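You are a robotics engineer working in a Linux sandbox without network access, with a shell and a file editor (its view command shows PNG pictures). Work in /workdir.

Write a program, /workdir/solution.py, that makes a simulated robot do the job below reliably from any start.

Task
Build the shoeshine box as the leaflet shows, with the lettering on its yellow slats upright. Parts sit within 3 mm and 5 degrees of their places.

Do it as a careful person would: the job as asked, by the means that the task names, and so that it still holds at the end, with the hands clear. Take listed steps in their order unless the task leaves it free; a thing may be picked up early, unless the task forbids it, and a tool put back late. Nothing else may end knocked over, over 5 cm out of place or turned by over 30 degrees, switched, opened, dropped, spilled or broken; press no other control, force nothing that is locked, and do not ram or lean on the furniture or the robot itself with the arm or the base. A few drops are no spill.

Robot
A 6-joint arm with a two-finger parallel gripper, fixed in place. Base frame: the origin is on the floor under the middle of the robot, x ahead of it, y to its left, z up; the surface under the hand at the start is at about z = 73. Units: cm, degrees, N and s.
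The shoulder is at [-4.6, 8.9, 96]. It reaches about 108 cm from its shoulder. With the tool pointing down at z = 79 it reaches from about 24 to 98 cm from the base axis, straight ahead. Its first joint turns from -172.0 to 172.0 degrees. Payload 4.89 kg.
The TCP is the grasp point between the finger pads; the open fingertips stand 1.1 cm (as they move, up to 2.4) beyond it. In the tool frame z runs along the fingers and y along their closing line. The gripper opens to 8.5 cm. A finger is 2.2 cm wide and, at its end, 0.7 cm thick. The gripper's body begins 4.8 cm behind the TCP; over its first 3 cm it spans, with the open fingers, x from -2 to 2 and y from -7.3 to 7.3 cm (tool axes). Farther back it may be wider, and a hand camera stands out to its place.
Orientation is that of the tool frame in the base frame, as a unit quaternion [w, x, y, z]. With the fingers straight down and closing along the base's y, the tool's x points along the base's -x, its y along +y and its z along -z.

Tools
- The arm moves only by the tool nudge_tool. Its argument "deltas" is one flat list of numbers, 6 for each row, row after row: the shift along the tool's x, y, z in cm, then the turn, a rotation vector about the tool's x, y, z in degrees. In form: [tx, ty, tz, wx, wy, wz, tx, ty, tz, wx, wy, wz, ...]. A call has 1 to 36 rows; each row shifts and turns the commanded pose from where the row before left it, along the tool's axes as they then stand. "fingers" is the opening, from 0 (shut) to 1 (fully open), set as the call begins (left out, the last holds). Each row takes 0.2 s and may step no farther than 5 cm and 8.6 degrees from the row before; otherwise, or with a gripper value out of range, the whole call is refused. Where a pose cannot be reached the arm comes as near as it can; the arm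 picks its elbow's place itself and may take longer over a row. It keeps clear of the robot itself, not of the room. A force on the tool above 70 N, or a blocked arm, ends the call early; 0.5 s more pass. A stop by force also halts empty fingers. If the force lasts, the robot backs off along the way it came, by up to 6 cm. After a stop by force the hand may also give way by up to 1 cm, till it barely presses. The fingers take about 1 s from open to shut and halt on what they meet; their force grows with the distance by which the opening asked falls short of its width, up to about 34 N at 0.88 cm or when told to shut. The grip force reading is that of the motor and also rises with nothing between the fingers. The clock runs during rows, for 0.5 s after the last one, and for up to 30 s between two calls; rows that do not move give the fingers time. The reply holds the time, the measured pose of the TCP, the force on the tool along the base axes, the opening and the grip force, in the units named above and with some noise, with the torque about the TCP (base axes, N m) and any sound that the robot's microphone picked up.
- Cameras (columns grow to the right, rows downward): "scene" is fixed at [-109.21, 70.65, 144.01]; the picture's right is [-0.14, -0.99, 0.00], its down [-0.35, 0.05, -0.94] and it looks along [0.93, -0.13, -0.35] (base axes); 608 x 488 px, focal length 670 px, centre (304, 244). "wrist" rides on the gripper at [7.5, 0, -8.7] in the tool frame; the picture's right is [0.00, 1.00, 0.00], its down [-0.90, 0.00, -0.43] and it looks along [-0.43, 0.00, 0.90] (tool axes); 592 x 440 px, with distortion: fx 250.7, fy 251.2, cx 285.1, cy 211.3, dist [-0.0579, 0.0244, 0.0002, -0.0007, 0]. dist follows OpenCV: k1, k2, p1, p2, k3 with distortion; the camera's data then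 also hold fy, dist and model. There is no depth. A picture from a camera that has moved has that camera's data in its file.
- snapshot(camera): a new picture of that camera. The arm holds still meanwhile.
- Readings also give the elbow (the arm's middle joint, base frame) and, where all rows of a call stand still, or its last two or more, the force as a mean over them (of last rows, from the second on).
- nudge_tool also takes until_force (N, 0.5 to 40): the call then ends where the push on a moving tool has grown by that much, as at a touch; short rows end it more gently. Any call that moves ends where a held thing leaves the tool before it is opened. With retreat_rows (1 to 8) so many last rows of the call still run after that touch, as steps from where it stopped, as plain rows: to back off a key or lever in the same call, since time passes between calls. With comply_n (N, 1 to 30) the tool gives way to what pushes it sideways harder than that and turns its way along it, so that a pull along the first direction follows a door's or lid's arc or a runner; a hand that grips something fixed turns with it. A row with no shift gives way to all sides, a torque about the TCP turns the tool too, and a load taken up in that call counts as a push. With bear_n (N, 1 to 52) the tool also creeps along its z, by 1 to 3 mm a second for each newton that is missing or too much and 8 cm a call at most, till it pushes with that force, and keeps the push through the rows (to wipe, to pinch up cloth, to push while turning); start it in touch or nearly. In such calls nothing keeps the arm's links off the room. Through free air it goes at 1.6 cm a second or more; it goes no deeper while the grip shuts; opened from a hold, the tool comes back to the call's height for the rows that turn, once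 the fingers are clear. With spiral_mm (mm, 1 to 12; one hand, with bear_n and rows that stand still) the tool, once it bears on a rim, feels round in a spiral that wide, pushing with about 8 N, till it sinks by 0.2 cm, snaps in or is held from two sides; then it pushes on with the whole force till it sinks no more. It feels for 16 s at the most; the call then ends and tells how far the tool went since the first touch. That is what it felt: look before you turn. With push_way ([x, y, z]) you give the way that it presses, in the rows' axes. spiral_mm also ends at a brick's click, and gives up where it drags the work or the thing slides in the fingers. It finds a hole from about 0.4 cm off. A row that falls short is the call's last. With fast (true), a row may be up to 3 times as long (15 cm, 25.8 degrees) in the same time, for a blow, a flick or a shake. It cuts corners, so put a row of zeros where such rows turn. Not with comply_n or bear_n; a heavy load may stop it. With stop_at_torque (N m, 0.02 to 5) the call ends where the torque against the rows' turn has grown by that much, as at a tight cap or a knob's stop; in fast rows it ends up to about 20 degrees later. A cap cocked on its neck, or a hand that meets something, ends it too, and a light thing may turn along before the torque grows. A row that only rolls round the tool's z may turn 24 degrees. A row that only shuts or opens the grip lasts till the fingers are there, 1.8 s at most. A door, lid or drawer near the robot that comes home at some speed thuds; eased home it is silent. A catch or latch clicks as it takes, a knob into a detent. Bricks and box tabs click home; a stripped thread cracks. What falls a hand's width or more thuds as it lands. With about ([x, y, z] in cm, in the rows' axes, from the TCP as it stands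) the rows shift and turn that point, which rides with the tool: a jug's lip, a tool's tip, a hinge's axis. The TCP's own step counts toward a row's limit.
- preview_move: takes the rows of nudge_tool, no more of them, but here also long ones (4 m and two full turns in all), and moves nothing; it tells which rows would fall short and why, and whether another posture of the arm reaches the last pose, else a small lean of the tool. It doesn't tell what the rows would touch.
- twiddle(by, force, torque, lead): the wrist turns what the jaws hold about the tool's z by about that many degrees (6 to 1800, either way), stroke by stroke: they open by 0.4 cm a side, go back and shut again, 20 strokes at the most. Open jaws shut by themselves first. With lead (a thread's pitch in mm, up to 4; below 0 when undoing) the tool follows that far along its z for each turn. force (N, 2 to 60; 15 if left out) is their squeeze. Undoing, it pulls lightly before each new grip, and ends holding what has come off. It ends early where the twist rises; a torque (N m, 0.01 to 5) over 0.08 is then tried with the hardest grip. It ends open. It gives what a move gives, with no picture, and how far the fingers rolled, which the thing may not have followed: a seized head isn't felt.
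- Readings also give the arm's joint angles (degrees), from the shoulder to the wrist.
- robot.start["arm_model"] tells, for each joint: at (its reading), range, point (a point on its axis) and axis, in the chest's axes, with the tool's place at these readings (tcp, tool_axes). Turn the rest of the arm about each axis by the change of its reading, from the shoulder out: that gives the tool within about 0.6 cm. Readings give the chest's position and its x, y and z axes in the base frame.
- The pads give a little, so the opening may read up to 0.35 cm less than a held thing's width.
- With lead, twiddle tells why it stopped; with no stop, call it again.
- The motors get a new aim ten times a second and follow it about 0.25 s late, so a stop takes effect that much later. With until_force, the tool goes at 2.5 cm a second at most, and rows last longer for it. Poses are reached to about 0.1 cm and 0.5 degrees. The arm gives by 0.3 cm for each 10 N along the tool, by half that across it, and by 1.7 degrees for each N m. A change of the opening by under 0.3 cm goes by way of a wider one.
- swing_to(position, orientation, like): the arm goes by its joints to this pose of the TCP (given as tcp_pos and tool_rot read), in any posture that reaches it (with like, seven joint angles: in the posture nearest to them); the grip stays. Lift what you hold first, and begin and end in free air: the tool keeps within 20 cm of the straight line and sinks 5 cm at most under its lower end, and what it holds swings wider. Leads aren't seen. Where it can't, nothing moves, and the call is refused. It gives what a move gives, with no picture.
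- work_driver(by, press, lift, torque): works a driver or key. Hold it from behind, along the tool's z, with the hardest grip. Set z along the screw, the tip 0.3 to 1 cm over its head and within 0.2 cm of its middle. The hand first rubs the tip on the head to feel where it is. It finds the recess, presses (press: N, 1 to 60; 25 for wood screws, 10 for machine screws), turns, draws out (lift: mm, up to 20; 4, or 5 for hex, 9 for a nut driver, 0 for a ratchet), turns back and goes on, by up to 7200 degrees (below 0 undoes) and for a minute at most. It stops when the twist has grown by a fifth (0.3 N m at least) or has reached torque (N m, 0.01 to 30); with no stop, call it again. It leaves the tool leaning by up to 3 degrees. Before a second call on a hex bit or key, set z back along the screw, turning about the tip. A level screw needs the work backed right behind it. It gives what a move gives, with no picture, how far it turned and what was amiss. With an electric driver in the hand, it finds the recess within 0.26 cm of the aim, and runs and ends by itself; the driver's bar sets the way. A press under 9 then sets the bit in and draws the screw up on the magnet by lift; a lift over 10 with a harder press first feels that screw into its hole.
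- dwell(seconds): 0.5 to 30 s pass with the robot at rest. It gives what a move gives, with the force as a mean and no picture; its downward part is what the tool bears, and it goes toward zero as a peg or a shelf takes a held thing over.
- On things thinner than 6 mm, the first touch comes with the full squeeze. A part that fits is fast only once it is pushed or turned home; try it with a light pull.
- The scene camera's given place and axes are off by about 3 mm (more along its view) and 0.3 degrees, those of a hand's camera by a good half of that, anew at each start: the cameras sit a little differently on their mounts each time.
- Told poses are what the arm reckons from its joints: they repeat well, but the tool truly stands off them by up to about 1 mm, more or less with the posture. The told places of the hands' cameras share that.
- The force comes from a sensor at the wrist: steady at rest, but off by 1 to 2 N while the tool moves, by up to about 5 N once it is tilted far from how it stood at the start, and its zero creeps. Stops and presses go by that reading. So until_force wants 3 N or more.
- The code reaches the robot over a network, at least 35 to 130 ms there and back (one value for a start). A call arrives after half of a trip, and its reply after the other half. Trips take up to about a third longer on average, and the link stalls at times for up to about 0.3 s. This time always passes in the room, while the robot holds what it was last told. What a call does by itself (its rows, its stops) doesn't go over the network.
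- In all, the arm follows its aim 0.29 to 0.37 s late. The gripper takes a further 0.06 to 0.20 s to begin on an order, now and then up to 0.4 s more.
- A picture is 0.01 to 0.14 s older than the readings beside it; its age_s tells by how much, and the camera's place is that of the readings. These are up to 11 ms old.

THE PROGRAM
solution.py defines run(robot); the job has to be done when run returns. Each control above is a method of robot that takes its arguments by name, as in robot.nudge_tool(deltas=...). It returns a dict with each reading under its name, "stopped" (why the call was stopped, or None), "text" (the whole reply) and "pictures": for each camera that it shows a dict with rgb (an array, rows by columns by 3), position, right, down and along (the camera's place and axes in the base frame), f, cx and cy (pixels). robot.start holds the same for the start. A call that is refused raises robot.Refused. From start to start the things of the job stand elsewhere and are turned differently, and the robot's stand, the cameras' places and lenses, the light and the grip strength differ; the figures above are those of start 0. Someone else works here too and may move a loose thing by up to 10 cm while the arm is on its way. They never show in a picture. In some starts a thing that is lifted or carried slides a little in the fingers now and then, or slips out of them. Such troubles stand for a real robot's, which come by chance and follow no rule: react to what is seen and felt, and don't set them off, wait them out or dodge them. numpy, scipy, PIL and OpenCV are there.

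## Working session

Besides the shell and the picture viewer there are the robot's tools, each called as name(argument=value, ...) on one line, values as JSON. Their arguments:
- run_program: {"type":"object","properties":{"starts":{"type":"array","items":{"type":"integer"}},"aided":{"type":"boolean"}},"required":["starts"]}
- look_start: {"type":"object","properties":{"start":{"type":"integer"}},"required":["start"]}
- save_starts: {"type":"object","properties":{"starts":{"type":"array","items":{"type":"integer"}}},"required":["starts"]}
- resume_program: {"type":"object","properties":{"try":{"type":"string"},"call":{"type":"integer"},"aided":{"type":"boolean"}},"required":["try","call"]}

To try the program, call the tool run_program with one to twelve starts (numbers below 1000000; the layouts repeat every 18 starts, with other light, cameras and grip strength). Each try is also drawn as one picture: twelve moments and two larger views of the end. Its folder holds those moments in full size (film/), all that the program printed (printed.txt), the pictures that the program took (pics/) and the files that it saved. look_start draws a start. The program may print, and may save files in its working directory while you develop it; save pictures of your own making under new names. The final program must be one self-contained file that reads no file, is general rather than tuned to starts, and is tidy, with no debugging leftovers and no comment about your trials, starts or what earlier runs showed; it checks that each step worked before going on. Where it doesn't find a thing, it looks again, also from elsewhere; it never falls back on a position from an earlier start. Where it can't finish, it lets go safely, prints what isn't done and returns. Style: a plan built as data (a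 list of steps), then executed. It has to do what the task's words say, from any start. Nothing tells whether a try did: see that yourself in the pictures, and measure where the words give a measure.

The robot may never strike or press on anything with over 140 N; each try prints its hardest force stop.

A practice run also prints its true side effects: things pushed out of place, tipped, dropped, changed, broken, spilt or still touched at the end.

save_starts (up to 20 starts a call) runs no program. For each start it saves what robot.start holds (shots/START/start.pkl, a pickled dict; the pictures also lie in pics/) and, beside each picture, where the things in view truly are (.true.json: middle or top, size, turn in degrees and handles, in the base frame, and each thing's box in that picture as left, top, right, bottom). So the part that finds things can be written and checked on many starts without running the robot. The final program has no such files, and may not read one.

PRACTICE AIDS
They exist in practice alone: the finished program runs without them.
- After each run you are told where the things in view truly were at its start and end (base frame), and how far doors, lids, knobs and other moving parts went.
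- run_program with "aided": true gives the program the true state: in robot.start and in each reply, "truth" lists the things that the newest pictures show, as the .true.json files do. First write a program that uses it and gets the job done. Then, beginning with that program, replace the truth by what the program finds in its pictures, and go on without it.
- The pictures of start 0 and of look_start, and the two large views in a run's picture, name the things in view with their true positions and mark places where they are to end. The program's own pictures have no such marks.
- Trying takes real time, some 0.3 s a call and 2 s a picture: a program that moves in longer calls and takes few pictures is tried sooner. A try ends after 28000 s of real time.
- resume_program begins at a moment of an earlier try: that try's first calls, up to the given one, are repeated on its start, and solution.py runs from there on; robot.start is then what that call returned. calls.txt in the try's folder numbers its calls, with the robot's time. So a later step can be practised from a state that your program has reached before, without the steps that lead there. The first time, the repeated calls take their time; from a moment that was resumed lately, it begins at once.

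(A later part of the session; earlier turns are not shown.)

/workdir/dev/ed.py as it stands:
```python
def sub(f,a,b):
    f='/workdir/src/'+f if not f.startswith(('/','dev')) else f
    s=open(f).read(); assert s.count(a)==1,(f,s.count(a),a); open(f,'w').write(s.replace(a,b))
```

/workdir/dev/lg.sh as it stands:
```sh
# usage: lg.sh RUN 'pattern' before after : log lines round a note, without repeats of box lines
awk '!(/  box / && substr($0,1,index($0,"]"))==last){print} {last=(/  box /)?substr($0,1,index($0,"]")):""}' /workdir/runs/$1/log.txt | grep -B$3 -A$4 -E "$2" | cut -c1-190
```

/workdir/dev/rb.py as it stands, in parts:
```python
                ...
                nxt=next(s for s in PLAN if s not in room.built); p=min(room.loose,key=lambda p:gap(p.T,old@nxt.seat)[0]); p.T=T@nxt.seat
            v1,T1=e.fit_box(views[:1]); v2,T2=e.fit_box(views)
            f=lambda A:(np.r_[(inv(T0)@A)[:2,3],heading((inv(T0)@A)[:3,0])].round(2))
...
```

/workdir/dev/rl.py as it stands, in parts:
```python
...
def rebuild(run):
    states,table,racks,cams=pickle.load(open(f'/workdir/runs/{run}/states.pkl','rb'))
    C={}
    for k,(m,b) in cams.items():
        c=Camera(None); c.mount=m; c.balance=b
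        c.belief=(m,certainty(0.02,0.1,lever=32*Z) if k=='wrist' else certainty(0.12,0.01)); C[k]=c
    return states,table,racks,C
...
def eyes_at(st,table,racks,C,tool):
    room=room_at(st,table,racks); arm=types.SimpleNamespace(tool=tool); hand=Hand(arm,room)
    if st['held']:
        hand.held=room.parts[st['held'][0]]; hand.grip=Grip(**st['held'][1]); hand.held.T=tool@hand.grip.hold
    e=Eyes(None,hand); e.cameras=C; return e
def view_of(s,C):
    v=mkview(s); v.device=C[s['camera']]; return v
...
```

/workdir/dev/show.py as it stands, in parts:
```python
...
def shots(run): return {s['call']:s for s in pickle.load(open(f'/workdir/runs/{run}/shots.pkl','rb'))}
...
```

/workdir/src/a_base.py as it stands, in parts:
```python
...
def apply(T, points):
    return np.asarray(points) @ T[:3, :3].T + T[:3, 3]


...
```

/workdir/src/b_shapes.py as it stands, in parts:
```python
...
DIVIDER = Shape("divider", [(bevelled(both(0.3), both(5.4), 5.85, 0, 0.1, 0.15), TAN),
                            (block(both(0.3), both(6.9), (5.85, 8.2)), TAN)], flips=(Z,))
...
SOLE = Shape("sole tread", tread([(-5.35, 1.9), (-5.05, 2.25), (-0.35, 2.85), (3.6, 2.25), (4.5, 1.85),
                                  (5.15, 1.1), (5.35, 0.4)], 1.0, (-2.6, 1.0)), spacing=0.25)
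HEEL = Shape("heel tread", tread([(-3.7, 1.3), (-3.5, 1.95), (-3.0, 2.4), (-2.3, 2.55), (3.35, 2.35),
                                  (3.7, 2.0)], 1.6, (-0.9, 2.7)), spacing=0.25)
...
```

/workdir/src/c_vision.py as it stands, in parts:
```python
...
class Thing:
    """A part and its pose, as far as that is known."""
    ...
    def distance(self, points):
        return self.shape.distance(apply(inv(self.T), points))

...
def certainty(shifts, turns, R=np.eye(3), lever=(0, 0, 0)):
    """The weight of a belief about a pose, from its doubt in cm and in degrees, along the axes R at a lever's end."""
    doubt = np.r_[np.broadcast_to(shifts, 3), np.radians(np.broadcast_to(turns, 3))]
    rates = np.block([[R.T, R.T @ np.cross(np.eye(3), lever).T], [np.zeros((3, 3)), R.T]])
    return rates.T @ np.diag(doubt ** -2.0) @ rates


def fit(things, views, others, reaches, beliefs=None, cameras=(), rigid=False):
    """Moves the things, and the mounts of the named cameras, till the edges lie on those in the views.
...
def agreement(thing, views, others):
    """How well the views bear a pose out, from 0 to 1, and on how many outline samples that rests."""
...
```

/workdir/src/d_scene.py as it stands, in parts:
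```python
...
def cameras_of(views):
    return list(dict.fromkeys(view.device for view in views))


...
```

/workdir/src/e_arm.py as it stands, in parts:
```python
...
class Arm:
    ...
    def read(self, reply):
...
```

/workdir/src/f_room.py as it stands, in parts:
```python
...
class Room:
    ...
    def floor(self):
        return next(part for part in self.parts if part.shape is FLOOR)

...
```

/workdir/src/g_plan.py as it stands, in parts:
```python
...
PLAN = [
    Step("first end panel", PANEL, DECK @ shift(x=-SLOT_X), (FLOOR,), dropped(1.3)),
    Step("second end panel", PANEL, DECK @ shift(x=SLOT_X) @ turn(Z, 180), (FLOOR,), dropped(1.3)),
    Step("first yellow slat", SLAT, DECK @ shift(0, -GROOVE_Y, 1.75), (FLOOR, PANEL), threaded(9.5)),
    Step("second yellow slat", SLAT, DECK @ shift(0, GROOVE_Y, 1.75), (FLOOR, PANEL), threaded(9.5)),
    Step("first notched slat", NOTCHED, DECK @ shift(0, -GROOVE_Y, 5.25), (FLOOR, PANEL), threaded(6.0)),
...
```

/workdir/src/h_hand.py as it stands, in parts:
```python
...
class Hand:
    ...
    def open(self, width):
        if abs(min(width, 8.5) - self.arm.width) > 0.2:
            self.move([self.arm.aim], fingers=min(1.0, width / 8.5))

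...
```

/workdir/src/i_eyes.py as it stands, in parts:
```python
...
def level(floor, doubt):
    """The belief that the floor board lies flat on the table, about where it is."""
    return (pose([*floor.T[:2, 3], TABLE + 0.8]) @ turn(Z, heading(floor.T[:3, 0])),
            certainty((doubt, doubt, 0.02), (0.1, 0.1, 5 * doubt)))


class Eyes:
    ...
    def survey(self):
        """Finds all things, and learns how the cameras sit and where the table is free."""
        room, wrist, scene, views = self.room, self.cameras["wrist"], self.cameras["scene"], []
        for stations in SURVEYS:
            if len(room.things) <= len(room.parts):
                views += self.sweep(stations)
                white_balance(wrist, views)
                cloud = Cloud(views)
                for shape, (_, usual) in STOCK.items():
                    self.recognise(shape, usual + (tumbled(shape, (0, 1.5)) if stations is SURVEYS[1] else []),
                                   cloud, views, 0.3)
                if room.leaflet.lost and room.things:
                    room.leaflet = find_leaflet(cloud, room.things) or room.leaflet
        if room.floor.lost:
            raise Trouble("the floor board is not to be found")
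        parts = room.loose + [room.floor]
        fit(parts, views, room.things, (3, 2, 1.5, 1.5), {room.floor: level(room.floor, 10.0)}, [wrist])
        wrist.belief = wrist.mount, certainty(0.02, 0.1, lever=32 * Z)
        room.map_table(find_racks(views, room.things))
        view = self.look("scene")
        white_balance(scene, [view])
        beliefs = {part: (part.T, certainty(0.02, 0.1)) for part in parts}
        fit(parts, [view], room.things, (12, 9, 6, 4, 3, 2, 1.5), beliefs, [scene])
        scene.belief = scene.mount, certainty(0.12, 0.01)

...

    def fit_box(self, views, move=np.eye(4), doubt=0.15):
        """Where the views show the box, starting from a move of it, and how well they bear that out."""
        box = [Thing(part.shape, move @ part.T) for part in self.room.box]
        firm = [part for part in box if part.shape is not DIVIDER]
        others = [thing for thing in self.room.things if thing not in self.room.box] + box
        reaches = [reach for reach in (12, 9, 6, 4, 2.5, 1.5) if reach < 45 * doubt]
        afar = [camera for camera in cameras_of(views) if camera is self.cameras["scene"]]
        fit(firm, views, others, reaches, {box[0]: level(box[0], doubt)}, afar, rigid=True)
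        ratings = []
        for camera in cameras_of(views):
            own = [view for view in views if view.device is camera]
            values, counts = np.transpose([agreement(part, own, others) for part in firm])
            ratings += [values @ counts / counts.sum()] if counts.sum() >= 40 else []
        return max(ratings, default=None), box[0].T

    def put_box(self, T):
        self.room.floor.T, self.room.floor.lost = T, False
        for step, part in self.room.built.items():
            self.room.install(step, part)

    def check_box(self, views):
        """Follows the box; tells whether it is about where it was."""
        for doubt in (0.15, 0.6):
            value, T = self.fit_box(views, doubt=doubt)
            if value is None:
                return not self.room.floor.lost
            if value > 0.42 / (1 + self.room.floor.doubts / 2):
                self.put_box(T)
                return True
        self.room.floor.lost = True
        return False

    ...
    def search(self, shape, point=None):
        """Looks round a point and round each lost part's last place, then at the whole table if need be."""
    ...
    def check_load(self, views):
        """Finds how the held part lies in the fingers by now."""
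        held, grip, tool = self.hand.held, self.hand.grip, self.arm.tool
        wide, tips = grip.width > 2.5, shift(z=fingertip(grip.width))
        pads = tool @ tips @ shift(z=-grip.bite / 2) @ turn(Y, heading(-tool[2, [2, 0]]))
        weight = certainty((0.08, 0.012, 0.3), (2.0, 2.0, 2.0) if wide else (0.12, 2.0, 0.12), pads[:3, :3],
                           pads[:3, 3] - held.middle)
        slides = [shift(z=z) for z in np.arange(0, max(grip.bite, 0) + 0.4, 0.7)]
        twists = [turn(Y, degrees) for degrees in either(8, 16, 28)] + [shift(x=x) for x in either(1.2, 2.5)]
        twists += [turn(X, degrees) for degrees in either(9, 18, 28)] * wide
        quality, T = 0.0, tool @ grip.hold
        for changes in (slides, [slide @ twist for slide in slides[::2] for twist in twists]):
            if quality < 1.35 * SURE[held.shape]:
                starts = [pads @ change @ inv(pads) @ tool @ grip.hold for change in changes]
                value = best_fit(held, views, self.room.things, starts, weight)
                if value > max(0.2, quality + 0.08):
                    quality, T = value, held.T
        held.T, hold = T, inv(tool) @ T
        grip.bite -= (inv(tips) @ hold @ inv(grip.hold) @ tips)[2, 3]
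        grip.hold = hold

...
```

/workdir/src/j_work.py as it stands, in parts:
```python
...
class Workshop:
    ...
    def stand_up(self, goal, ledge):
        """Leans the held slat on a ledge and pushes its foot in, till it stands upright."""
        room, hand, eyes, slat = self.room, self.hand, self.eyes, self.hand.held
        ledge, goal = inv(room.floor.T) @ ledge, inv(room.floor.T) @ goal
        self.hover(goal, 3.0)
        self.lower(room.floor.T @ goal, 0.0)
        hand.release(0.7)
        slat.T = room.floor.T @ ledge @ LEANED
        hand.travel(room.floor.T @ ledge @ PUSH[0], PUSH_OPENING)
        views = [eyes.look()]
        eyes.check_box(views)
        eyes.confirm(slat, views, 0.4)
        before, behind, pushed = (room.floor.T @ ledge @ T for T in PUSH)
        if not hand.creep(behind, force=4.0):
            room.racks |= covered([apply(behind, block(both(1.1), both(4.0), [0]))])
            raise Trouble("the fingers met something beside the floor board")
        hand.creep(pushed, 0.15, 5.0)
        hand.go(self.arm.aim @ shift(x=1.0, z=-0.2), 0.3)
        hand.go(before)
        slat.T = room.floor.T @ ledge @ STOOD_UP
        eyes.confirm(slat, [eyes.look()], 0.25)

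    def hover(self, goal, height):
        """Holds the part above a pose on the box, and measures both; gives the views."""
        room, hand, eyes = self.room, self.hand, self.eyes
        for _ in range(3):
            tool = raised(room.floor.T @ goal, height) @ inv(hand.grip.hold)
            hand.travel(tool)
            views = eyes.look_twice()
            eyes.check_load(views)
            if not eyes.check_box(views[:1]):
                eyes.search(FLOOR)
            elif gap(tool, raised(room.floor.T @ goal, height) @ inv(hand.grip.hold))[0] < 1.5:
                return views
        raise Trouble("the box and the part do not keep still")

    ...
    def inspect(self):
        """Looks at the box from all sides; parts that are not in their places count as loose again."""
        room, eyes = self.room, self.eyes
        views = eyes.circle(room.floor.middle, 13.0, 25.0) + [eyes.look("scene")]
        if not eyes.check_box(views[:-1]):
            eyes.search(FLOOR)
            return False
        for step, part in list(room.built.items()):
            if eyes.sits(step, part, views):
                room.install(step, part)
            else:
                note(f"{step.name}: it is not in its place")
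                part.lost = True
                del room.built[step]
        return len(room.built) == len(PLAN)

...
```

View /workdir/v/show.png

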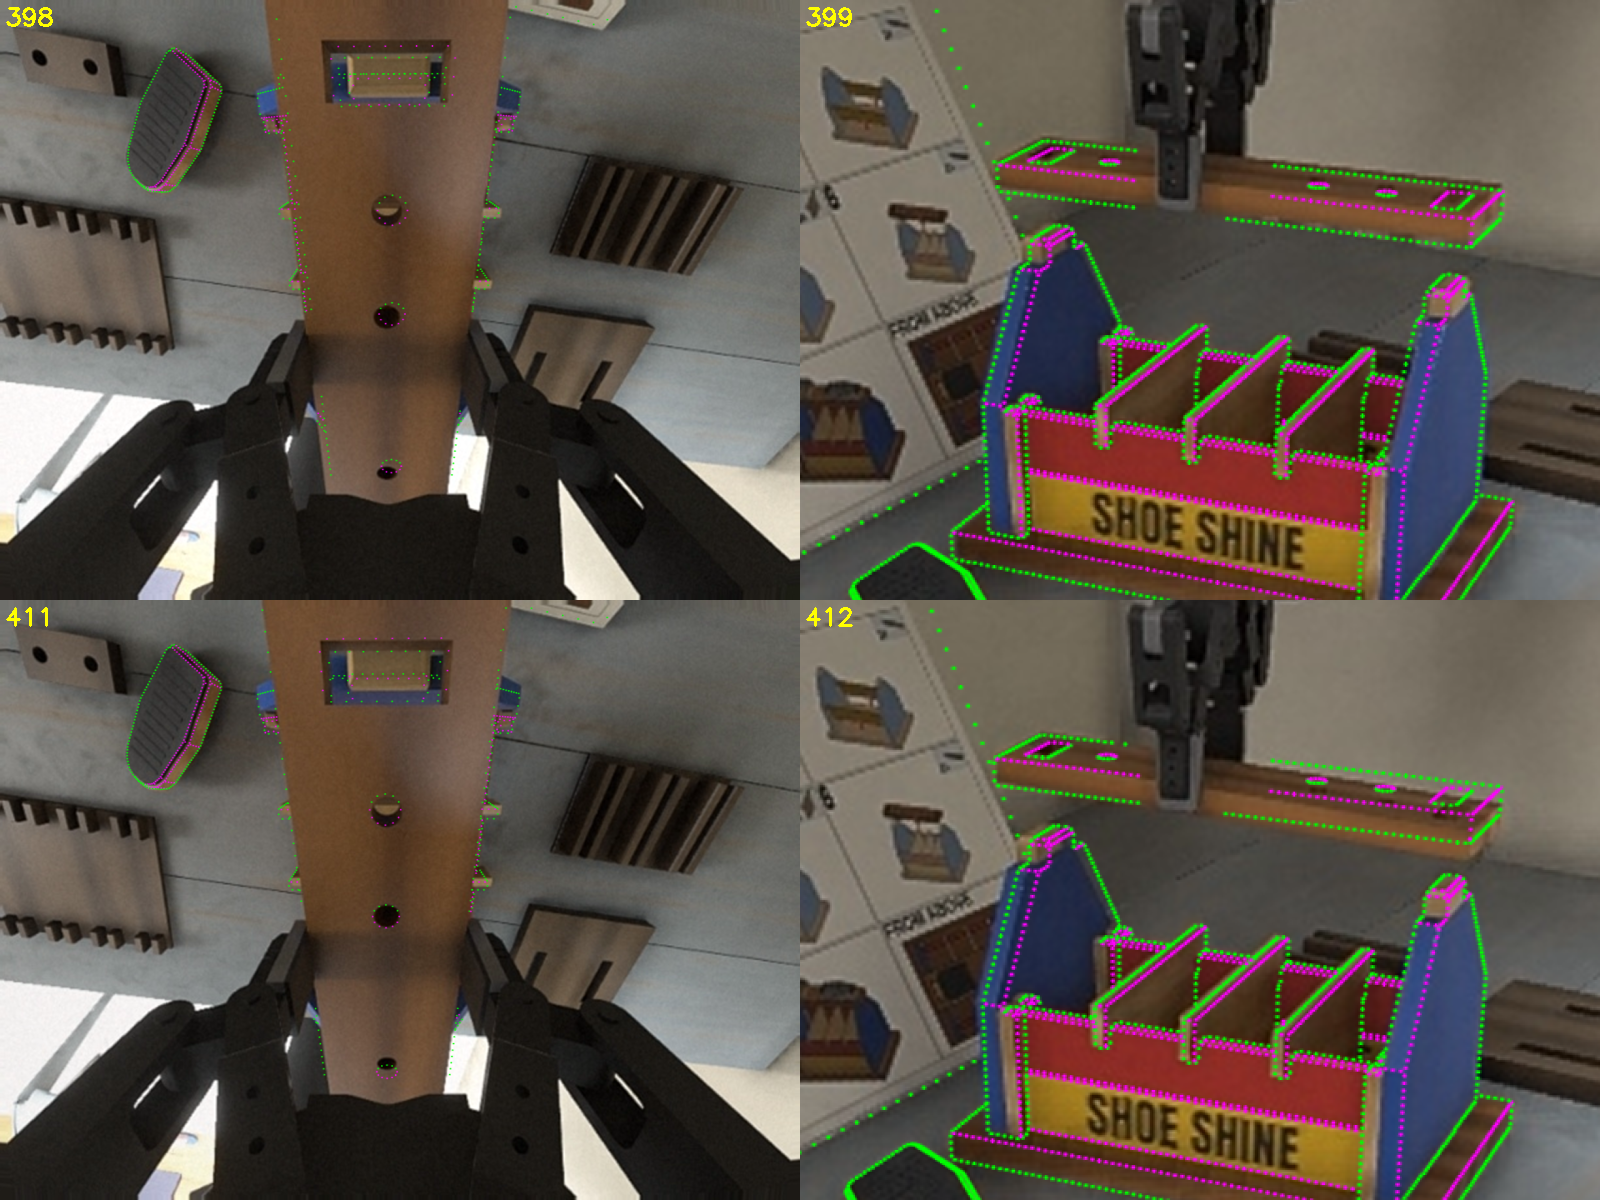

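```bash
cd /workdir && cat > dev/rb2.py <<'EOF'
import sys; _r=sys.argv[1:]; sys.argv=['x','lib']
exec(open('/workdir/dev/rl.py').read())
for run in _r:
    S=shots(run); states,table,racks,C=rebuild(run); calls=sorted(S); out=[]
    for c,d in zip(calls,calls[1:]):
        st=states[c]
        if d==c+1 and S[d]["camera"]=="scene" and c>30 and len(st["built"])<12 and st['held']:
            e=eyes_at(st,table,racks,C,S[c]['tool']); h=e.hand; room=e.room
            if room.floor.distance([S[c]['tool'][:3,3]*(1,1,0)+(0,0,74)])[0]>0.5: continue
            step=next(s for s in PLAN if s not in room.built)
            if step.shape is not h.held.shape: continue
            v=view_of(S[c],C); e.check_load([v,view_of(S[d],C)])
            n=sum(agreement(p,[v],room.things)[1] for p in room.box if p.shape is not DIVIDER)
            g=sum(agreement(p,[v],room.things)[1] for p in room.box if p.shape in step.guides)
            seat=e.seat(step,[v]); dd=(inv(room.floor.T@step.seat)@seat)
            out.append(f"{h.held.shape.name[:4]} {n}/{g} ({dd[0,3]:.2f},{dd[1,3]:.2f})")
    print(run[-2:],' | '.join(out))
EOF
python3 dev/rb2.py 017_start56 017_start57 017_start58 017_start59 017_start61 017_start63
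```

```text
56 end  318/168 (-0.03,-0.00) | yell 347/347 (0.02,0.03) | yell 395/296 (-0.01,-0.06) | notc 397/298 (0.04,-0.04) | notc 410/242 (0.03,-0.00) | divi 637/171 (0.08,0.01) | divi 613/160 (0.03,0.02) | divi 676/164 (-0.04,-0.03) | top  162/49 (0.01,0.02) | top  161/50 (-0.02,0.00) | top  162/51 (-0.01,-0.01) | top  157/45 (0.04,0.04) | top  159/50 (-0.00,0.02) | heel 316/56 (0.06,0.03) | sole 383/59 (0.00,0.03)
57 yell 303/303 (-0.02,-0.02) | yell 363/264 (0.08,-0.06) | notc 363/264 (0.05,-0.08) | notc 418/249 (0.02,-0.03) | divi 640/172 (-0.00,-0.00) | divi 610/155 (-0.02,0.00) | divi 676/164 (-0.01,-0.01) | top  164/51 (0.04,0.02) | top  193/55 (0.00,0.01) | top  195/57 (0.01,0.01) | top  162/49 (0.03,0.02) | heel 248/54 (0.08,-0.04) | sole 408/64 (0.09,-0.03) | sole 366/61 (0.06,-0.02) | sole 408/64 (0.02,0.00) | sole 361/61 (0.02,-0.00) | sole 399/61 (0.04,0.01)
58 yell 295/295 (0.02,-0.01) | yell 350/253 (-0.02,0.04) | notc 367/268 (0.05,0.02) | notc 402/241 (0.01,0.06) | divi 650/181 (-0.00,0.03) | divi 634/175 (0.02,0.04) | divi 731/208 (0.03,0.03) | divi 632/158 (-0.02,0.03) | divi 677/166 (0.02,-0.01) | top  45/40 (-0.07,0.12) | top  40/40 (-0.04,0.07) | top  41/41 (-0.02,0.04) | top  40/40 (-0.09,0.08) | top  46/39 (-0.02,0.06) | top  39/39 (-0.01,0.04) | top  53/48 (-0.09,0.07) | top  59/37 (-0.04,0.03) | top  81/51 (-0.06,0.00) | top  84/43 (-0.00,0.04) | top  94/73 (-0.05,0.02) | heel 570/143 (0.01,0.04) | sole 385/39 (0.00,0.03)
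59 yell 323/323 (0.06,-0.00) | yell 434/340 (0.04,0.02) | notc 367/268 (0.01,-0.03) | notc 422/250 (-0.06,-0.02) | divi 648/180 (0.01,0.07) | divi 612/150 (0.02,0.02) | divi 678/166 (-0.02,-0.01) | top  100/53 (0.08,-0.03) | top  91/56 (0.02,-0.01) | top  120/57 (0.02,-0.02) | top  63/27 (-0.02,0.03) | top  62/26 (-0.04,0.01) | top  62/26 (-0.05,0.01) | top  118/48 (0.10,-0.01) | top  152/74 (0.08,-0.02) | top  118/48 (0.02,0.00) | heel 510/162 (-0.01,-0.05)
61 yell 359/359 (0.10,-0.01) | yell 352/253 (-0.02,-0.04) | notc 267/123 (0.03,0.06) | notc 367/268 (0.04,-0.01) | notc 402/236 (-0.02,-0.02) | divi 630/169 (0.04,0.02) | divi 617/161 (-0.04,-0.08) | divi 676/164 (-0.01,-0.01) | top  82/46 (0.06,0.03) | heel 331/56 (-0.01,-0.00) | heel 334/57 (-0.01,-0.04) | heel 305/56 (0.01,0.02) | heel 384/83 (0.04,-0.01) | sole 380/55 (0.04,0.02) | sole 358/59 (0.02,-0.05) | sole 380/56 (-0.02,-0.03) | sole 357/56 (0.02,-0.03) | sole 375/54 (-0.01,-0.06)
63 yell 207/207 (-0.02,0.03) | yell 333/333 (0.04,0.01) | yell 360/261 (0.03,0.03) | notc 361/262 (0.00,-0.07) | notc 414/245 (-0.00,0.01) | divi 659/175 (0.04,0.05) | divi 620/164 (0.06,0.08) | divi 676/164 (0.02,0.03) | top  192/55 (0.00,0.01) | heel 411/90 (-0.01,0.08) | sole 416/63 (-0.00,-0.11) | sole 369/68 (-0.03,-0.03) | sole 414/65 (-0.05,-0.04) | sole 376/69 (-0.00,-0.08) | sole 412/63 (-0.03,-0.02)
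```

```bash
cd /workdir && cat > /tmp/e3.py <<'EOF'
exec(open('dev/ed.py').read())
s=open('src/i_eyes.py').read()
a=s.index('    def fit_box('); b=s.index('    def put_box(')
s=s[:a]+'''    def fit_box(self, views, move, doubt):
        """How well the views bear the box out (None if they hardly show it), and where, starting from a move of it."""
        box = [Thing(part.shape, move @ part.T) for part in self.room.box]
        firm = [part for part in box if part.shape is not DIVIDER]
        others = [thing for thing in self.room.things if thing not in self.room.box] + box

        def rate(camera):
            own = [view for view in views if view.device is camera]
            values, counts = np.transpose([agreement(part, own, others) for part in firm])
            return values @ counts / max(1, counts.sum()), counts.sum()

        counts = {camera: rate(camera)[1] for camera in cameras_of(views)}
        cameras = [camera for camera in counts if counts[camera] >= max(40, min(200, max(counts.values())))]
        fit(firm, [view for view in views if view.device in cameras], others,
            [reach for reach in (12, 9, 6, 4, 2.5, 1.5) if reach < 6 + 20 * doubt], {box[0]: level(box[0], doubt)},
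            [camera for camera in cameras if camera is self.cameras["scene"]], rigid=True)
        return max((rate(camera)[0] for camera in cameras), default=None), box[0].T

'''+s[b:]
open('src/i_eyes.py','w').write(s)
sub('i_eyes.py','''        for doubt in (0.15, 0.6):
            value, T = self.fit_box(views, doubt=doubt)''','''        for doubt in (0.04, 0.6):
            value, T = self.fit_box(views, np.eye(4), doubt)''')
sub('j_work.py','if not eyes.check_box(views[:1]):','if not eyes.check_box(views):')
sub('j_work.py','        eyes.check_box(views[:1])\n','        eyes.check_box(views)\n')
sub('j_work.py','if not eyes.check_box(views[:-1]):','if not eyes.check_box(views):')
EOF
python3 /tmp/e3.py; sed -i 's/v1,T1=e.fit_box(views\[:1\]); v2,T2=e.fit_box(views)/v1,T1=e.fit_box(views[1:],np.eye(4),0.04); v2,T2=e.fit_box(views,np.eye(4),0.04)/; s/.wrist.,v1/"scene",v1/' dev/rb.py;  FROM=0 python3 dev/rb.py 017_start59 | cut -c1-150;  FROM=8 python3 dev/rb.py 017_start58 | cut -c1-150
```

```text
59 86 0 -       scene 0.89 [ 0.   -0.    0.03] both 0.89 [ 0.   -0.   -0.02] old [ 0. -0.  0.]
59 137 2 yellow  scene 0.84 [ 0.01 -0.01  0.04] both 0.84 [0.04 0.   0.18] old [0.01 0.01 0.02]
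59 153 2 -       scene 0.84 [ 0.04 -0.    0.1 ] both 0.83 [0.03 0.02 0.17] old [ 0.05 -0.    0.11]
59 174 3 yellow  scene 0.82 [0.04 0.01 0.09] both 0.82 [ 0.05  0.04 -0.04] old [0.03 0.02 0.16]
59 192 3 -       scene 0.83 [0.06 0.04 0.01] both 0.83 [ 0.06  0.07 -0.2 ] old [ 0.05  0.04 -0.07]
59 214 4 notched scene 0.83 [ 0.06  0.06 -0.04] both 0.83 [ 0.07  0.03 -0.02] old [ 0.06  0.07 -0.19]
59 231 4 -       scene 0.82 [ 0.07  0.02 -0.02] both 0.83 [ 0.07  0.02 -0.16] old [ 0.05  0.02 -0.09]
59 253 5 notched scene 0.81 [ 0.07  0.01 -0.1 ] both 0.81 [ 0.05  0.06 -0.07] old [ 0.07  0.03 -0.2 ]
59 271 5 -       scene 0.81 [ 0.06  0.05 -0.02] both 0.81 [ 0.06  0.06 -0.05] old [ 0.03  0.05 -0.11]
59 291 6 divider scene 0.77 [0.06 0.05 0.02] both 0.76 [ 0.07  0.05 -0.22] old [ 0.04  0.05 -0.07]
59 303 6 -       scene 0.78 [ 0.07  0.05 -0.05] both 0.77 [ 0.12  0.06 -0.25] old [ 0.1   0.07 -0.33]
59 323 7 divider scene 0.77 [ 0.11  0.05 -0.1 ] both 0.77 [ 0.09  0.06 -0.11] old [ 0.11  0.06 -0.3 ]
59 336 7 -       scene 0.75 [0.09 0.07 0.09] both 0.75 [ 0.16  0.03 -0.02] old [ 0.12  0.06 -0.09]
59 357 8 divider scene 0.76 [0.15 0.04 0.14] both 0.76 [ 0.16  0.01 -0.06] old [ 0.22  0.03 -0.05]
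59 369 8 -       scene 0.65 [0.15 0.02 0.03] both 0.64 [ 0.14  0.03 -0.17] old [ 0.2   0.   -0.15]
59 399 9 top boa scene 0.65 [ 0.13  0.03 -0.03] both 0.65 [ 0.13  0.03 -0.04] old [ 0.32  0.04 -0.2 ]
59 412 9 top boa scene 0.66 [0.13 0.03 0.05] both 0.66 [0.13 0.03 0.05] old [ 0.06  0.05 -0.19]
59 426 9 top boa scene 0.65 [0.12 0.03 0.09] both 0.65 [0.12 0.03 0.09] old [ 0.05  0.04 -0.25]
59 477 9 top boa scene 0.67 [0.12 0.04 0.11] both 0.67 [0.12 0.04 0.12] old [ 0.32  0.02 -0.14]
59 489 9 top boa scene 0.65 [0.12 0.04 0.13] both 0.66 [0.12 0.04 0.13] old [ 0.08  0.04 -0.22]
59 501 9 top boa scene 0.66 [0.12 0.04 0.15] both 0.66 [0.12 0.04 0.16] old [ 0.07  0.04 -0.19]
59 551 9 top boa scene 0.65 [0.11 0.04 0.15] both 0.65 [0.11 0.04 0.15] old [ 0.3   0.04 -0.21]
59 563 9 top boa scene 0.66 [0.11 0.05 0.14] both 0.65 [0.11 0.05 0.15] old [ 0.41  0.06 -0.31]
59 567 9 top boa scene 0.68 [0.11 0.05 0.18] both 0.68 [0.11 0.05 0.17] old [ 0.41  0.06 -0.31]
59 618 10 heel tr scene 0.8 [0.1  0.05 0.22] both 0.79 [ 0.05  0.01 -0.04] old [ 0.04  0.03 -0.11]
59 629 10 -       scene 0.78 [0.05 0.01 0.12] both 0.79 [0.06 0.03 0.  ] old [ 0.05  0.01 -0.07]
58 354 8 divider scene 0.83 [ 0.06  0.03 -0.02] both 0.83 [ 0.03  0.04 -0.14] old [ 0.05  0.04 -0.13]
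58 366 8 -       scene 0.78 [0.04 0.04 0.01] both 0.78 [ 0.06  0.01 -0.08] old [ 0.1   0.03 -0.09]
58 386 9 top boa scene 0.79 [0.06 0.01 0.03] both 0.79 [0.06 0.01 0.03] old [ 0.18 -0.01 -0.04]
58 398 9 top boa scene 0.79 [0.07 0.01 0.12] both 0.79 [0.07 0.01 0.12] old [ 0.04 -0.   -0.1 ]
58 410 9 top boa scene 0.79 [0.07 0.01 0.17] both 0.79 [0.07 0.01 0.17] old [ 0.05 -0.01 -0.08]
58 462 9 top boa scene 0.8 [0.07 0.01 0.23] both 0.79 [0.07 0.01 0.23] old [ 0.18  0.01 -0.13]
58 474 9 top boa scene 0.8 [0.08 0.02 0.31] both 0.8 [0.08 0.02 0.3 ] old [ 0.04  0.01 -0.12]
58 486 9 top boa scene 0.79 [0.08 0.02 0.35] both 0.79 [0.08 0.02 0.35] old [ 0.05  0.01 -0.08]
58 534 9 top boa scene 0.79 [0.08 0.02 0.35] both 0.79 [0.08 0.02 0.35] old [ 0.2   0.   -0.13]
58 545 9 -       scene 0.77 [0.08 0.02 0.32] both 0.78 [0.07 0.01 0.14] old [0.02 0.09 0.21]
58 606 9 top boa scene 0.81 [0.08 0.01 0.2 ] both 0.81 [0.08 0.01 0.2 ] old [ 0.15  0.01 -0.09]
58 610 9 top boa scene 0.8 [0.08 0.01 0.23] both 0.8 [0.08 0.01 0.23] old [ 0.15  0.01 -0.09]
58 624 9 -       scene 0.79 [0.08 0.01 0.31] both 0.8 [0.08 0.01 0.14] old [0.04 0.09 0.21]
58 656 9 top boa scene 0.82 [0.08 0.   0.19] both 0.82 [0.08 0.   0.19] old [ 0.16  0.   -0.12]
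58 659 9 top boa scene 0.82 [ 0.08 -0.    0.23] both 0.82 [ 0.08 -0.    0.23] old [ 0.16  0.   -0.12]
58 672 9 -       scene 0.82 [ 0.08 -0.01  0.16] both 0.82 [ 0.05 -0.02 -0.05] old [0.05 0.01 0.04]
58 708 10 heel tr scene 0.84 [ 0.05 -0.03 -0.  ] both 0.83 [ 0.06 -0.01 -0.15] old [ 0.03 -0.07 -0.1 ]
58 719 10 -       scene 0.84 [ 0.06 -0.02 -0.08] both 0.83 [ 0.08  0.   -0.12] old [ 0.08 -0.01 -0.09]
58 739 11 sole tr scene 0.84 [ 0.08 -0.01 -0.03] both 0.84 [ 0.11  0.03 -0.14] old [ 0.1   0.   -0.02]
58 753 11 -       scene 0.83 [ 0.11  0.02 -0.05] both 0.83 [ 0.1   0.01 -0.18] old [ 0.15 -0.03 -0.05]
```

```bash
cd /workdir && cat > /tmp/e4.py <<'EOF'
exec(open('dev/ed.py').read())
sub('i_eyes.py','certainty(0.12, 0.01)','certainty(0.12, 0.3, lever=apply(inv(view.camera), room.floor.middle))')
sub('/workdir/dev/rl.py','certainty(0.12,0.01)','certainty(0.12,0.3,lever=apply(inv(next(s for s in shots(run).values() if s["camera"]=="scene")["told"]),next(p[1] for p in states[max(states)]["parts"] if p[0]=="floor board")[:3,3]))')
EOF
python3 /tmp/e4.py; FROM=9 python3 dev/rb.py 017_start58 | cut -c1-150 | head -8
python3 - <<'EOF'
import glob,re
rows=[]
for f in sorted(glob.glob('/workdir/runs/01[57]_*/log.txt')):
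    L=open(f).read().split('\n')
    for i,l in enumerate(L):
        m=re.search(r'press (-?[\d.]+) \[(.*?)\] \[(.*?)\]',l)
        if m:
            h=float(m[1]); c=int(l[1:l.index(']')])
            nxt=next((x for x in L[i+1:i+8] if 'sits' in x),'')
            if abs(h)>0.2 or 'False' in nxt: rows.append((h,f[-19:-8],c,m[3],int(nxt[1:nxt.index(']')])-c if nxt else None,re.sub(r'.*sits ','',nxt)[:110]))
for r in sorted(rows):
    if r[0]<1.0: print(*r)
EOF
```

```text
58 386 9 top boa scene 0.8 [ 0.07  0.01 -0.  ] both 0.8 [ 0.07  0.01 -0.  ] old [ 0.18 -0.01 -0.04]
58 398 9 top boa scene 0.79 [0.07 0.01 0.06] both 0.79 [0.07 0.01 0.07] old [ 0.04 -0.   -0.1 ]
58 410 9 top boa scene 0.79 [0.08 0.01 0.12] both 0.79 [0.08 0.01 0.12] old [ 0.05 -0.01 -0.08]
58 462 9 top boa scene 0.8 [0.08 0.02 0.17] both 0.8 [0.08 0.02 0.17] old [ 0.18  0.01 -0.13]
58 474 9 top boa scene 0.8 [0.09 0.02 0.22] both 0.8 [0.09 0.02 0.22] old [ 0.04  0.01 -0.12]
58 486 9 top boa scene 0.79 [0.09 0.02 0.27] both 0.79 [0.09 0.02 0.26] old [ 0.05  0.01 -0.08]
58 534 9 top boa scene 0.8 [0.1  0.02 0.28] both 0.8 [0.1  0.02 0.28] old [ 0.2   0.   -0.13]
58 545 9 -       scene 0.78 [0.1  0.02 0.29] both 0.78 [0.08 0.01 0.1 ] old [0.02 0.09 0.21]
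-0.37 015_start39 388 -0.18  0.05 -0.18 5 top board True [(0.84, 167), (0.88, 201)] [ 0.02 -0.04 -0.01] [0.  0.1 0.1]
-0.24 017_start57 485 -0.31  0.22 -0.1  5 heel tread True [(0.74, 153), (0.52, 131)] [-0.25 -0.02  0.11] [1.1 0.7 0.4]
-0.22 017_start62 478 -0.01 -0.21  0.01 5 heel tread True [(0.58, 169), (0.74, 100)] [0.06 0.05 0.  ] [0.1 1.  0.6]
-0.0 017_start62 292 -0.09 -0.08  0.01 5 first divider False [(0.83, 82), (0.78, 38)] [0.05 0.13 0.66] [-3.5  2.2 -0.6]
0.0 017_start62 406 -0.06 -0.01  0.02 5 third divider False [(0.84, 70), (0.61, 29)] [-0.02 -0.02  0.77] [-2.4  1.1 -0.2]
0.06 017_start54 416 -0.04 -0.09  0.   5 first divider False [(0.79, 82), (0.74, 55)] [0.09 0.07 0.57] [-3.5  4.2  0.1]
0.14 017_start58 249 0.04 0.09 0.03 5 first divider False [(0.72, 82), (0.74, 48)] [ 0.13 -0.01  0.64] [ 2.8  2.6 -0.5]
0.25 015_start38 367 -0.26  0.07  0.01 3 top board False [(0.89, 89), (0.82, 94)] [-0.14 -0.01  0.32] [ 4.9 -1.7  0.1]
0.29 015_start38 351 -0.27  0.12 -0.01 3 top board False [(0.83, 87), (0.78, 94)] [-0.05 -0.04  0.37] [ 4.4 -1.6  0.1]
0.36 015_start37 115 -0.18 -0.21  0.04 3 first yellow slat True [(0.84, 37), (0.0, 0)] [0.02 0.06 0.11] [-0.3 -0.3 -0.1]
0.4 017_start61 574 -0.14 -0.05  0.2  5 heel tread True [(0.54, 174), (0.8, 102)] [ 0.   -0.05  0.04] [ 0.5  0.9 -0.7]
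0.53 017_start55 48 -0.06  0.05  0.   5 first end panel True [(0.52, 199), (0.86, 166)] [-0.05  0.01 -0.04] [ 0.  -0.1 -0.1]
0.53 017_start58 619 -0.15 -0.12  0.   5 top board False [(0.7, 178), (0.92, 207)] [-0.14 -0.13  0.62] [ 2.3 -2.2  0.2]
0.54 017_start58 540 -0.1   0.25 -0.01 5 top board False [(0.73, 178), (0.91, 207)] [-0.15 -0.06  0.63] [ 2.2 -2.3  0.2]
0.66 017_start60 446 -0.36  0.21  0.04 3 top board False [(0.87, 91), (0.87, 105)] [-0.11  0.16  0.67] [-1.6 -2.8  0.7]
0.67 017_start60 432 -0.49  0.18  0.01 3 top board False [(0.88, 93), (0.87, 104)] [0.08 0.06 0.71] [-1.8 -2.8  0.8]
0.69 017_start60 416 -0.24  0.2   0.03 3 top board False [(0.87, 97), (0.86, 106)] [0.09 0.11 0.68] [-2.1 -2.6  0.8]
0.73 017_start60 462 -0.33  0.24  0.07 3 top board False [(0.85, 89), (0.88, 105)] [ 0.21 -0.01  0.71] [-1.5 -2.9  0.7]
```

```bash
cd /workdir && cat > /tmp/e5.py <<'EOF'
exec(open('dev/ed.py').read())
sub('i_eyes.py','''        weight = certainty((0.08, 0.012, 0.3), (2.0, 2.0, 2.0) if wide else (0.12, 2.0, 0.12), pads[:3, :3],
                           pads[:3, 3] - held.middle)
''','''        turns = 2.0 if wide else 0.12, 2.0, 2.0 if held.shape in (SOLE, HEEL) else 0.12
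        weight = certainty((0.08, 0.012, 0.3), turns, pads[:3, :3], pads[:3, 3] - held.middle)
''')
EOF
python3 /tmp/e5.py; ONLY=top python3 dev/rl.py 017_start58 017_start60 015_start38 017_start63 017_start55 | grep -v '^$' | cut -c1-150; sh dev/lg.sh 017_start60 'top board JOB' 0 28
```

```text
58 381 top boa pitch 0 new [0.02 0.01 0.08] [-0.7 -0.2  0. ] [0.83, 0.93] old [0.03 0.01 0.01] [-0.5 -0.6  0.6] 0.1s
58 386 top boa pitch -1 new [-0.04  0.    0.01] [-0.8 -0.2  0.1] [0.7, 0.91] old [-0.08 -0.    0.02] [-0.8 -0.3 -0.2] 0.1s
58 398 top boa pitch 0 new [-0.05 -0.01  0.04] [-1.  -0.   0.2] [0.72, 0.92] old [-0.05 -0.01  0.04] [-1.  -0.3 -0.3] 0.1s
58 410 top boa pitch 0 new [-0.07 -0.01  0.06] [-0.9 -0.   0.2] [0.71, 0.91] old [-0.07 -0.02  0.06] [-1.  -0.3 -0.4] 0.1s
58 424 top boa pitch 0 new [ 0.   -0.01  0.04] [-0.7 -0.   0.2] [0.84, 0.92] old 0.1s
58 458 top boa pitch 0 new [0.01 0.   0.04] [-0.1 -0.2  0. ] [0.8, 0.93] old [0.02 0.02 0.  ] [-0.  -0.4  0.3] 0.1s
58 462 top boa pitch 0 new [-0.05 -0.    0.05] [-0.3 -0.1  0. ] [0.72, 0.91] old [-0.08  0.02  0.03] [-0.4 -0.3 -0.7] 0.1s
58 474 top boa pitch 0 new [-0.08 -0.01  0.08] [-0.3 -0.1  0. ] [0.73, 0.92] old [-0.08  0.01  0.06] [-0.4 -0.3 -0.6] 0.1s
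58 486 top boa pitch 0 new [-0.1  -0.01  0.05] [-0.2 -0.3  0. ] [0.74, 0.91] old [-0.11  0.01  0.07] [-0.3 -0.4 -0.6] 0.1s
58 500 top boa pitch -1 new [-0.04 -0.01  0.07] [ 0.  -0.2  0. ] [0.83, 0.92] old 0.1s
58 529 top boa pitch 0 new [ 0.03 -0.    0.08] [ 0.   0.2 -0. ] [0.81, 0.94] old [ 0.04 -0.01  0.01] [-0.1 -0.1 -0.5] 0.1s
58 534 top boa pitch 0 new [ 0.04 -0.01  0.08] [-0.5  0.3 -0. ] [0.75, 0.9] old 0.1s
58 606 top boa pitch 3 new [ 0.06 -0.01 -0.01] [-0.6 -0.1  0.1] [0.5, 0.91] old [ 0.08 -0.    0.01] [-0.2 -0.2  0. ] 0.1s
58 610 top boa pitch 0 new [ 0.05 -0.01  0.02] [-0.2 -0.   0.3] [0.6, 0.89] old 0.1s
58 656 top boa pitch 3 new [-2.46 -0.01  0.1 ] [-0.1 -0.  -0. ] [0.74, 0.93] old [-2.46 -0.01  0.11] [-0.  -0.3 -0.5] 0.7s
58 659 top boa pitch 0 new [-2.45 -0.01  0.08] [-0.1 -0.  -0. ] [0.72, 0.9] old 0.1s
60 404 top boa pitch 2 new [0.02 0.01 0.  ] [-0.3 -0.3  0.1] [0.89, 0.91] old [ 0.03  0.01 -0.21] [ 0.  -1.3  0.7] 0.0s
60 409 top boa pitch -2 new [0.01 0.02 0.27] [-0.8 -0.2  0. ] [0.8, 0.89] old [0.01 0.01 0.24] [ 0.3 -0.5  0.6] 0.0s
60 419 top boa pitch 0 new [0.02 0.03 0.24] [-0.6 -3.7  0. ] [0.87, 0.89] old [0.01 0.01 0.24] [ 0.3 -0.5  0.6] 0.1s
60 423 top boa pitch -1 new [0.02 0.04 0.26] [-0.7 -3.8  0.1] [0.81, 0.88] old [0.02 0.02 0.23] [ 0.7 -4.   0.9] 0.0s
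60 435 top boa pitch -4 new [0.01 0.03 0.19] [ 0.1 -6.9  0. ] [0.87, 0.89] old [0.02 0.02 0.23] [ 0.7 -4.   0.9] 0.0s
60 439 top boa pitch -4 new [0.01 0.04 0.2 ] [ 0.1 -7.   0. ] [0.8, 0.89] old [0.01 0.03 0.2 ] [ 0.7 -7.2  0.5] 0.0s
60 449 top boa pitch -7 new [-0.02  0.05  0.16] [ -0.  -10.3   0. ] [0.88, 0.88] old [0.01 0.03 0.2 ] [ 0.7 -7.2  0.5] 0.0s
60 453 top boa pitch -7 new [-0.05  0.05  0.14] [ -0.2 -10.4   0.1] [0.77, 0.89] old [-0.06  0.03  0.12] [  0.7 -10.7   0.7] 0.0s
60 465 top boa pitch -11 new [-0.1   0.05  0.12] [ -0.  -13.7   0.1] [0.84, 0.87] old [-0.06  0.03  0.12] [  0.7 -10.7   0.7] 0.0s
60 469 top boa pitch -11 new [-0.08  0.06  0.13] [ -0.1 -13.7   0.1] [0.81, 0.88] old 0.0s
38 339 top boa pitch -1 new [0.   0.04 0.  ] [-6.7  0.1  0. ] [0.83, 0.86] old [-0.    0.08  0.04] [0.5 0.2 0.1] 0.0s
38 344 top boa pitch 0 new [0.   0.03 0.01] [-7.5  0.1  0.1] [0.83, 0.73] old [-0.1  -0.08  0.07] [0.1 0.2 0.2] 0.0s
38 354 top boa pitch 0 new [-0.05  0.02 -0.04] [-7.3 -0.1  0.1] [0.85, 0.8] old [-0.1  -0.08  0.07] [0.1 0.2 0.2] 0.0s
38 358 top boa pitch 0 new [-0.04  0.01 -0.  ] [-7.6 -0.1  0.2] [0.82, 0.7] old [-0.1  -0.04  0.06] [-0.7 -0.1  0.2] 0.0s
38 370 top boa pitch 0 new [-0.03  0.01 -0.04] [-7.2 -0.1  0.1] [0.87, 0.8] old [-0.1  -0.04  0.06] [-0.7 -0.1  0.2] 0.0s
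38 406 top boa pitch 0 new [-0.03 -0.03  0.26] [-2.4 -0.1  0.1] [0.78, 0.75] old 0.0s
63 397 top boa pitch 0 new [ 0.01 -0.05  0.04] [ 8.   0.3 -0.1] [0.78, 0.88] old [ 0.   -0.02  0.02] [ 7.8  0.1 -0.2] 0.1s
63 402 top boa pitch 0 new [ 0.   -0.05 -0.02] [ 8.2  0.2 -0. ] [0.63, 0.88] old 0.0s
55 381 top boa pitch 0 new [-0.03  0.01 -0.  ] [-6.3 -0.1  0. ] [0.86, 0.89] old [-0.04 -0.01 -0.01] [-6.2 -0.2 -0. ] 0.1s
55 387 top boa pitch 0 new [0.09 0.01 0.03] [-7.3 -0.2  0. ] [0.76, 0.8] old 0.1s
[389] top board JOB insert top board [13.5 70.9 74.5] tilt 6 cost 1.6 w 5.6 7.6 slant 6 0s
[394]   confirm top board [(0.93, 209)] [-0.03 -0.05  0.02] [-0.2  0.2  0. ]
[397]   confirm top board [(0.95, 179)] [ 0.05  0.01 -0.02] [ 0. -0. -0.]
[401]   closed 5.59 [ 0.61  1.54 -0.19] [0.08 0.03 0.02]
[404]   load [(0.46, 82), (0.85, 132)] [ 0.03  0.01 -0.21] [ 0.  -1.3  0.7] bite 1.03
[405] TRUTH top board [46.8, 33.5, 95.5] 149.0 1 off [ 0.    0.03 -0.48]
[409]   load [(0.38, 89), (0.87, 118)] [-0.02  0.    0.45] [ 0.3  0.7 -0.1] bite 0.58
[409]   box 0.55 167.0 [-0.05  0.04  0.01] [-0.  -0.   0.1]
[412] STOP  stopped in row 9: the force on the tool changed by [46.55, 33.3, 91.57] [0.6, 2.0, -0.5]
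[416]   press 0.69 [-1.8   0.16 13.66] [-0.24  0.2   0.03]
[419]   sits top board False [(0.87, 97), (0.86, 106)] [0.09 0.11 0.68] [-2.1 -2.6  0.8]
[423]   load [(0.39, 96), (0.89, 119)] [ 0.02  0.   -0.01] [ 0.4 -3.5  0.2] bite 0.59
[423]   box 0.55 174.0 [ 0.02  0.03 -0.  ] [-0.  -0.   0.1]
[429] STOP  stopped in row 9: the force on the tool changed by [46.6, 33.33, 91.52] [0.7, 1.4, -0.6]
[432]   press 0.67 [-1.    1.25  9.03] [-0.49  0.18  0.01]
[435]   sits top board False [(0.88, 93), (0.87, 104)] [0.08 0.06 0.71] [-1.8 -2.8  0.8]
[439]   load [(0.51, 96), (0.9, 116)] [-0.01  0.01 -0.03] [ 0.1 -3.2 -0.4] bite 0.62
[443] STOP  stopped in row 10: the force on the tool changed b [46.54, 33.31, 91.49] [1.1, 1.8, 0.5]
[446]   press 0.66 [-0.03  0.51  9.55] [-0.36  0.21  0.04]
[449]   sits top board False [(0.87, 91), (0.87, 105)] [-0.11  0.16  0.67] [-1.6 -2.8  0.7]
[453]   load [(0.52, 94), (0.9, 115)] [-0.07  0.01 -0.08] [-0.  -3.5  0.2] bite 0.69
[459] STOP  stopped in row 9: the force on the tool changed by [46.85, 33.18, 91.45] [1.1, 1.3, 0.6]
[462]   press 0.73 [-0.42  0.83 10.12] [-0.33  0.24  0.07]
[465]   sits top board False [(0.85, 89), (0.88, 105)] [ 0.21 -0.01  0.71] [-1.5 -2.9  0.7]
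[469]   load [(0.59, 99), (0.89, 112)] [0.   0.01 0.02] [-0.1 -3.2 -0.1] bite 0.66
[475] STOP  stopped in row 7: the force on the tool changed by [46.78, 32.89, 91.86] [1.7, 0.8, -1.5]
[483]   press -0.06 [-0.73  0.53 13.34] [-0.24  0.32 -0.05]
[488]   box 0.46 652.0 [-0.04 -0.03  0.  ] [ 0. -0.  0.]
[488]   sits top board True [(0.88, 191), (0.91, 192)] [ 0.04 -0.05 -0.02] [ 0.2 -0.2  0.2]
```

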